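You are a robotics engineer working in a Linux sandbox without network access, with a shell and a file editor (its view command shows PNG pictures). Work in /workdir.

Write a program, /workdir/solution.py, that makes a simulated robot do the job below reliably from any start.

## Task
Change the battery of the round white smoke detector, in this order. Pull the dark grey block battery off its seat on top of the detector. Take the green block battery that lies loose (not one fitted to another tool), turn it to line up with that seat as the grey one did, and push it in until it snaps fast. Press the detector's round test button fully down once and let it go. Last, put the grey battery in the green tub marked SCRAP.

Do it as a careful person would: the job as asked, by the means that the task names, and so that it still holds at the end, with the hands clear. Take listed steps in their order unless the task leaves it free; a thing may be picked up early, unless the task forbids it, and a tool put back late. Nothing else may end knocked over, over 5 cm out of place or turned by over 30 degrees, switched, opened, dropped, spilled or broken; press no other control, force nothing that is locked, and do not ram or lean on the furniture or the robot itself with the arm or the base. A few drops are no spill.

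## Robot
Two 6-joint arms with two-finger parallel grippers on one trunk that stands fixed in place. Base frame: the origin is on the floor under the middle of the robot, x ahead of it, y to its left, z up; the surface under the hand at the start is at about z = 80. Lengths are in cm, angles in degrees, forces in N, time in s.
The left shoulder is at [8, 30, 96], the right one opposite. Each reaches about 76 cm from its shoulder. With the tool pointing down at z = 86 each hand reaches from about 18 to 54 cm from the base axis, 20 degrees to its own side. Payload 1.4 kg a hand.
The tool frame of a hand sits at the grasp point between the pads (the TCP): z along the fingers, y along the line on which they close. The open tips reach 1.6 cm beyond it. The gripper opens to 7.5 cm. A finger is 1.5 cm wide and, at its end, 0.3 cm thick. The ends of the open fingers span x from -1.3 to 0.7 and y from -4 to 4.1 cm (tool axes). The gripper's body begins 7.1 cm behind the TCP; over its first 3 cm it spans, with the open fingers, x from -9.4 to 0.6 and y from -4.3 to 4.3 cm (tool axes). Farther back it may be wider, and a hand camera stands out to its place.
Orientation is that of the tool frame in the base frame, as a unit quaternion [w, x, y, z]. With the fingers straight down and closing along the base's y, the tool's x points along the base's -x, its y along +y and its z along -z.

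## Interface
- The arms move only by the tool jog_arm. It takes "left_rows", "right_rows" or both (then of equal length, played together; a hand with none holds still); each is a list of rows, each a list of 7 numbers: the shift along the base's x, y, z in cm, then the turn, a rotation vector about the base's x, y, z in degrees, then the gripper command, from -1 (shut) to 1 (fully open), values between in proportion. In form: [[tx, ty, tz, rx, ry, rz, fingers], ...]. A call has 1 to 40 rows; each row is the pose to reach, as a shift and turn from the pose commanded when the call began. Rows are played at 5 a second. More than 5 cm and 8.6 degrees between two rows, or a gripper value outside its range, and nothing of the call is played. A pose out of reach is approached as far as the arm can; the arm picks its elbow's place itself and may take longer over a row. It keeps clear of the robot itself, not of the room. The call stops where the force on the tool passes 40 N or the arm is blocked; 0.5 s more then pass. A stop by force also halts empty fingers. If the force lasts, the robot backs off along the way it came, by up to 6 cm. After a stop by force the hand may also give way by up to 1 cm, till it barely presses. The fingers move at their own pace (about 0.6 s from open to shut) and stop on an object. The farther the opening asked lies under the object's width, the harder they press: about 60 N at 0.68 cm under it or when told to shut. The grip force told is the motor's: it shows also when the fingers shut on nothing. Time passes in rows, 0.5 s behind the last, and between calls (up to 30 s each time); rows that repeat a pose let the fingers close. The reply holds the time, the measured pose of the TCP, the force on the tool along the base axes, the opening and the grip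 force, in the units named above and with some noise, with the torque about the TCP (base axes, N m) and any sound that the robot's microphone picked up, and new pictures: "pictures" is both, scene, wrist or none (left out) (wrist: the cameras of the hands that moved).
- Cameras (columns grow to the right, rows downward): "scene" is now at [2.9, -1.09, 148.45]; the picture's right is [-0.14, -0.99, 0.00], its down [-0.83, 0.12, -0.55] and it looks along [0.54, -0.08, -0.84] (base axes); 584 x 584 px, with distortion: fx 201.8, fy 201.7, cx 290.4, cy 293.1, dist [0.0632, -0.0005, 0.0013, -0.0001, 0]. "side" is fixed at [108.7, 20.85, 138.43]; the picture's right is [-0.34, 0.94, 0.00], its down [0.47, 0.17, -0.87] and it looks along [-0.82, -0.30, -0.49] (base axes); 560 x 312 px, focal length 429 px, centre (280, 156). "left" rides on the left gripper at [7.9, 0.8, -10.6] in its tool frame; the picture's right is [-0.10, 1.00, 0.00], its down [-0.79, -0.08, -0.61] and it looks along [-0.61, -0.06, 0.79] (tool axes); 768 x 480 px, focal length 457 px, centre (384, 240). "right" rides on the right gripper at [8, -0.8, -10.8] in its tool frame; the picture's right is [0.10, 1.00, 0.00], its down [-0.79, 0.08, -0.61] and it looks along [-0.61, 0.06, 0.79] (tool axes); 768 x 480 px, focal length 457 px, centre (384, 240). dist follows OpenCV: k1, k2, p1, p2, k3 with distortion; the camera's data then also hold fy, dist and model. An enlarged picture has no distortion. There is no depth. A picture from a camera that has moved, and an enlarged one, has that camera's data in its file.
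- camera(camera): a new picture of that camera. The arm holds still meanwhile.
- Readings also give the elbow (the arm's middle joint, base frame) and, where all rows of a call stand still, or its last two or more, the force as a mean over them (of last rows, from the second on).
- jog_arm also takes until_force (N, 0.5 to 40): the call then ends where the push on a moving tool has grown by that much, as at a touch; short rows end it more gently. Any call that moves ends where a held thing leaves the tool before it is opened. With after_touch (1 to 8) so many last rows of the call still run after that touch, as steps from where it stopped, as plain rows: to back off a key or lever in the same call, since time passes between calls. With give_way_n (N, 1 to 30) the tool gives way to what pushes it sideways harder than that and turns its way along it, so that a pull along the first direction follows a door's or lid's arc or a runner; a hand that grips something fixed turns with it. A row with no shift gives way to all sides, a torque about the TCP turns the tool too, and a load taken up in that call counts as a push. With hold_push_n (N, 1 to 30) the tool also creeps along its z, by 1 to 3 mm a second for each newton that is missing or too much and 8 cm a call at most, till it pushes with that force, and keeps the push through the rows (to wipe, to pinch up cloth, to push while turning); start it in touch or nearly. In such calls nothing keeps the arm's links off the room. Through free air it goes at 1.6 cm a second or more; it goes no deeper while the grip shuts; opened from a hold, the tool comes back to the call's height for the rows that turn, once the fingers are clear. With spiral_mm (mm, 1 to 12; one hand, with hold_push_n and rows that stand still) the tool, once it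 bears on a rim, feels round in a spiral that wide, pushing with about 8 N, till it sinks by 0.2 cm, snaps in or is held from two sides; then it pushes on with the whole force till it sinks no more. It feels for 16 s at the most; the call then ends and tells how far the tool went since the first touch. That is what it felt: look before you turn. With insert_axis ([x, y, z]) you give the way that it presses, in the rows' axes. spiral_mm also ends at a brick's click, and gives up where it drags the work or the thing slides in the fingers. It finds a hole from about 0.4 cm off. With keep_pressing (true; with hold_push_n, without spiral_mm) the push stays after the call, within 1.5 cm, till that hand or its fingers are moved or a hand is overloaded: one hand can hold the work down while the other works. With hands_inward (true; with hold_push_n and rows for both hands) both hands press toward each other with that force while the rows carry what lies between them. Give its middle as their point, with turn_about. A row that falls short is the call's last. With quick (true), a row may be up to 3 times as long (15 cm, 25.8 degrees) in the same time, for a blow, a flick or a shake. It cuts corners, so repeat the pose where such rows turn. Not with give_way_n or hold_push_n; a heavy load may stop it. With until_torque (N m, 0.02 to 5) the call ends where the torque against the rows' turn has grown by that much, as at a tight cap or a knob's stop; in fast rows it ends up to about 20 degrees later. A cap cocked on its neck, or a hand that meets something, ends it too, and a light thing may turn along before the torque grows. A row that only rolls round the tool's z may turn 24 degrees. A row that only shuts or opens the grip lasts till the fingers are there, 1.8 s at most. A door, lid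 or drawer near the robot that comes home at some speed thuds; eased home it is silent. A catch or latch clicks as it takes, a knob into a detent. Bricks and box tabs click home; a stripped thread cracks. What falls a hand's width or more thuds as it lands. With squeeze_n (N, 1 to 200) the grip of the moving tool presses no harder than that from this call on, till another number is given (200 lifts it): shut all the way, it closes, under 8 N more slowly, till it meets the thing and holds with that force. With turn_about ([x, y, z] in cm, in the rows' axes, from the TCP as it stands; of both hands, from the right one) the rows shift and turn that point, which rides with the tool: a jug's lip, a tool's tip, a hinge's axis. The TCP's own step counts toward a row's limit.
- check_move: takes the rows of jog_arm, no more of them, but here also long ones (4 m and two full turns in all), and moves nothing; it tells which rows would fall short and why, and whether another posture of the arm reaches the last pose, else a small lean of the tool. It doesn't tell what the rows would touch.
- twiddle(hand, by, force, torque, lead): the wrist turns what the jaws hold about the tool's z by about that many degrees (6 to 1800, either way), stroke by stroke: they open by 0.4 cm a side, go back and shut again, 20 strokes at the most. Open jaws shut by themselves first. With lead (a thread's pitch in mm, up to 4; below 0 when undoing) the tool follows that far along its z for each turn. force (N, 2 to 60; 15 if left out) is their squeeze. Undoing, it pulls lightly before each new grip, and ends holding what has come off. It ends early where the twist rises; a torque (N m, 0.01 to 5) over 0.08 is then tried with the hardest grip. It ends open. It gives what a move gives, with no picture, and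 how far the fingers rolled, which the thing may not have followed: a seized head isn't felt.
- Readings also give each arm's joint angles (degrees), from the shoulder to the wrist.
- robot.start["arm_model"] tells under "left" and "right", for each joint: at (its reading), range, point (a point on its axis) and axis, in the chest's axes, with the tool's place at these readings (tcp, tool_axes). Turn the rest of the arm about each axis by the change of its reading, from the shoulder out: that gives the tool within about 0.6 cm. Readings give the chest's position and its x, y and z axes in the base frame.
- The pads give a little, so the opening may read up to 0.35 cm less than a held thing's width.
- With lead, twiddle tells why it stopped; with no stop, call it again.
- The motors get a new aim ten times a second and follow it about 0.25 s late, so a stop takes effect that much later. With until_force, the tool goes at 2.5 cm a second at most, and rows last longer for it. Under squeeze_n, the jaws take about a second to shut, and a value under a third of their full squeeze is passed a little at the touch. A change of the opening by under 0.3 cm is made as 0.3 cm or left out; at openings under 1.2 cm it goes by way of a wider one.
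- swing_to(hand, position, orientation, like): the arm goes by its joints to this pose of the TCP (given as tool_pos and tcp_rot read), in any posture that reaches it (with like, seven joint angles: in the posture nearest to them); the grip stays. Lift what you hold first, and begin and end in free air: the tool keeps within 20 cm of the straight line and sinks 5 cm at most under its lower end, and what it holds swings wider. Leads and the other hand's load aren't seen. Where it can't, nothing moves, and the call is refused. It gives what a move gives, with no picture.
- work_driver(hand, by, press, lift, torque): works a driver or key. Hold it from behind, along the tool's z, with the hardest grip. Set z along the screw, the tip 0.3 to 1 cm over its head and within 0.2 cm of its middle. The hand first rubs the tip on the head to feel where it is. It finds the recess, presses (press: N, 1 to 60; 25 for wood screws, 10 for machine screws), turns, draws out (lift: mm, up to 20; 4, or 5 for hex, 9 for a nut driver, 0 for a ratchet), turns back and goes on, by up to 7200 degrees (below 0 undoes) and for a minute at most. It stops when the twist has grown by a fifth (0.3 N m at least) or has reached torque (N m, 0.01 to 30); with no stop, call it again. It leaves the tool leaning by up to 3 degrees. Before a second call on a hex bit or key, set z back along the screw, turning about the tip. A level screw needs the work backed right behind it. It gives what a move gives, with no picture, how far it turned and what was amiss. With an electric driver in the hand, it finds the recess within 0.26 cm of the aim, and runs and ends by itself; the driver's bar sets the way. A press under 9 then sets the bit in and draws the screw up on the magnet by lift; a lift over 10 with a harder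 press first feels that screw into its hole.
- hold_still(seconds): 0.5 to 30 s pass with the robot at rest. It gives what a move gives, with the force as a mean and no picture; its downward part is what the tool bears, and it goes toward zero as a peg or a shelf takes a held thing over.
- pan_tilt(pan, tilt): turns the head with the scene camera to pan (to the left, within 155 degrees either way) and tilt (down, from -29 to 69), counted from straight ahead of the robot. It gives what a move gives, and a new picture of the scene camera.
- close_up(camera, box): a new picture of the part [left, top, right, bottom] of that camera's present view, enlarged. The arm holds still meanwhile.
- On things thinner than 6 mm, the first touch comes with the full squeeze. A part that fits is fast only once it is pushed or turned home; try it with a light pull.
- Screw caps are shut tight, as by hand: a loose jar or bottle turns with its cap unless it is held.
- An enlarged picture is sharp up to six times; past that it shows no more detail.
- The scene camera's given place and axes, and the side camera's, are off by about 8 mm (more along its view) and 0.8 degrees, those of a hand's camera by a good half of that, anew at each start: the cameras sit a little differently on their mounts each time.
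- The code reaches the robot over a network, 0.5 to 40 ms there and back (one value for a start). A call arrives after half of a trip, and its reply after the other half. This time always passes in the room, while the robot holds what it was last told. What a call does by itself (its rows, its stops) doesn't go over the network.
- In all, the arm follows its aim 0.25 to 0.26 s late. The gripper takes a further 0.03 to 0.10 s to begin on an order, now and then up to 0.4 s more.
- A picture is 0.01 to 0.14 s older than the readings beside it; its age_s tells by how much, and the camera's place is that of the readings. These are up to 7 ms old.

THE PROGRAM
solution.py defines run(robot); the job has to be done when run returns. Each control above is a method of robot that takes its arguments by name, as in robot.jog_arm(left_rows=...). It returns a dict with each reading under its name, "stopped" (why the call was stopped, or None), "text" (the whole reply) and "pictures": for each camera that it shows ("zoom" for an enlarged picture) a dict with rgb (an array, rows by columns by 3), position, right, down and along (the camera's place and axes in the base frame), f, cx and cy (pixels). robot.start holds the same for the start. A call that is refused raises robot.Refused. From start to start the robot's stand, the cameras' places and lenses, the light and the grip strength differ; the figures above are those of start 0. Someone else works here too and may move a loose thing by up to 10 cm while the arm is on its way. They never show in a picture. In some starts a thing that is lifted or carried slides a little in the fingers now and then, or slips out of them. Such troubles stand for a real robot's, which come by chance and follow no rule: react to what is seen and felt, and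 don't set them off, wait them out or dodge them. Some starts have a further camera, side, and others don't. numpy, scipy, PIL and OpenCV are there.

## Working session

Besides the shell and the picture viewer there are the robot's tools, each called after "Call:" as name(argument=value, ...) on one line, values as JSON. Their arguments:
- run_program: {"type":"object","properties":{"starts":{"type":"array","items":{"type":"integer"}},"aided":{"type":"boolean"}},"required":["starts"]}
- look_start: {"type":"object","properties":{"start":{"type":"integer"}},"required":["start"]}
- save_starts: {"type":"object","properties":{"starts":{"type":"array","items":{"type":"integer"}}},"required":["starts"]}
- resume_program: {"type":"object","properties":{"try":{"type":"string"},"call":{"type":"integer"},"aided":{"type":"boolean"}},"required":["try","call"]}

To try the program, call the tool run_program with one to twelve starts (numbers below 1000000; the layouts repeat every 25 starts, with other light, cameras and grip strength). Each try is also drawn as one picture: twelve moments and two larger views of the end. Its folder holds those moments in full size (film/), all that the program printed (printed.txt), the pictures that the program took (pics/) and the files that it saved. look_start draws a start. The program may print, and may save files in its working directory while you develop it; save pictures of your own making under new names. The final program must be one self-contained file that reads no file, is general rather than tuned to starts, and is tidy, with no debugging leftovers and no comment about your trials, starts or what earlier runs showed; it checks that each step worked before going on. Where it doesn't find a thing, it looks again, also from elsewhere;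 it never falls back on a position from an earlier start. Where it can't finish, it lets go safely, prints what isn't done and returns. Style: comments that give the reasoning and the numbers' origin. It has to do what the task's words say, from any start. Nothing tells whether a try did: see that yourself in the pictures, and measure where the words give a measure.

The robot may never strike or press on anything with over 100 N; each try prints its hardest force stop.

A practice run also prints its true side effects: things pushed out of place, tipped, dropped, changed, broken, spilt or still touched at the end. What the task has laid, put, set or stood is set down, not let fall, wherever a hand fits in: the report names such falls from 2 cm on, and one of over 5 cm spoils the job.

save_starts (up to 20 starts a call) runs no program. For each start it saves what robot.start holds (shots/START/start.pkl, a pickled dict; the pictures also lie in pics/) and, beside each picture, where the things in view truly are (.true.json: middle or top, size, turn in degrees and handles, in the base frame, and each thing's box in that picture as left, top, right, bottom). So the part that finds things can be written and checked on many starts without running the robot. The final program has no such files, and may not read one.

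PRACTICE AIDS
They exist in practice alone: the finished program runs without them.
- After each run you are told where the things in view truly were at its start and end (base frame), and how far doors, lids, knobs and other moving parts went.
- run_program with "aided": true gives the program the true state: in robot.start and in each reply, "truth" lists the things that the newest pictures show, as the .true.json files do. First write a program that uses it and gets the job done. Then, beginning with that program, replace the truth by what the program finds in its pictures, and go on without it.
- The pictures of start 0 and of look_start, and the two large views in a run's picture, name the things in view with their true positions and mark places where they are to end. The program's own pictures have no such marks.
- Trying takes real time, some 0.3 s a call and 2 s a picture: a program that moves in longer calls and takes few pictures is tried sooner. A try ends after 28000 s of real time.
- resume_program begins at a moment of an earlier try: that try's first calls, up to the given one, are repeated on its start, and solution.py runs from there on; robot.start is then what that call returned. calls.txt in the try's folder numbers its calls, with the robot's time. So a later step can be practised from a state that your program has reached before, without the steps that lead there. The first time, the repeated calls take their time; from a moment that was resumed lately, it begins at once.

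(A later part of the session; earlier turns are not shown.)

View /tmp/g2.png

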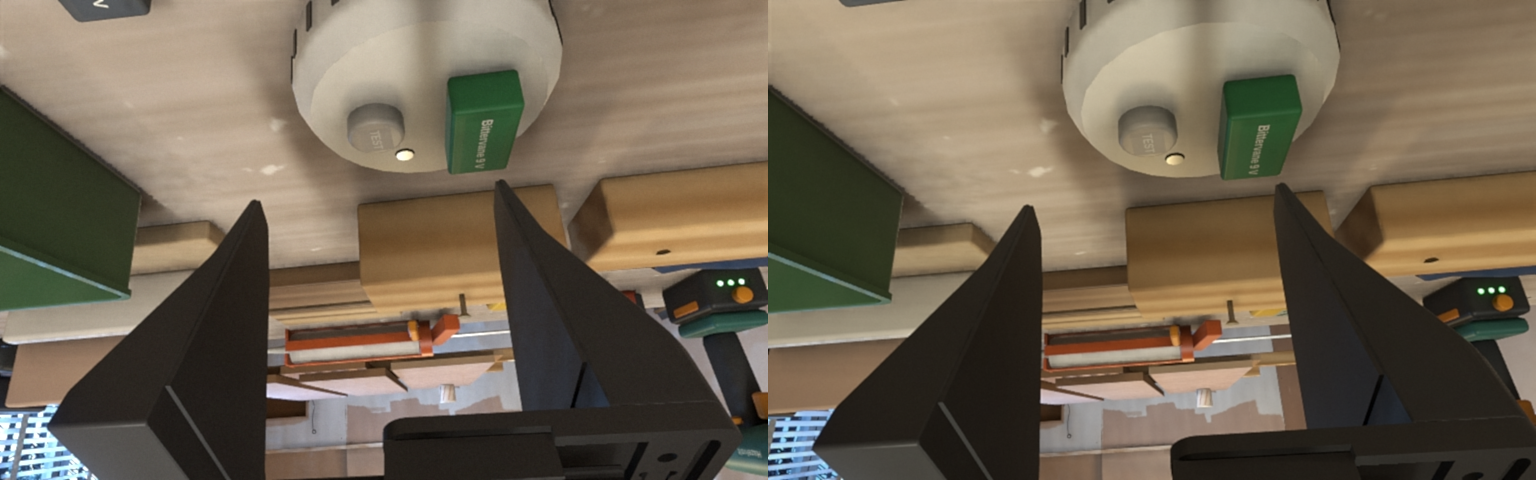

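View /tmp/ends2.png

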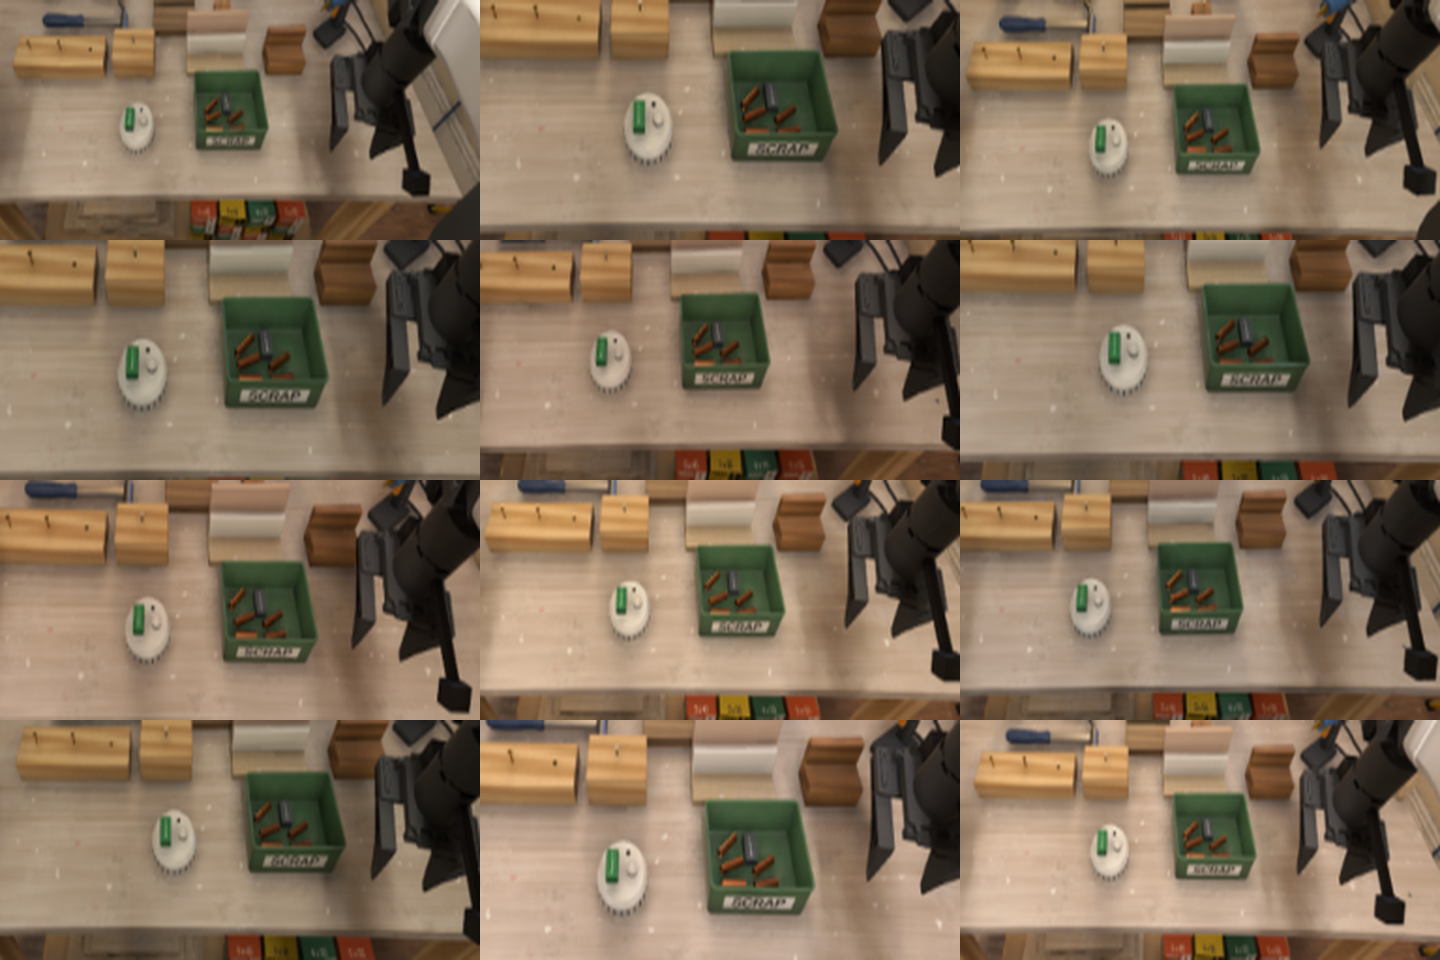

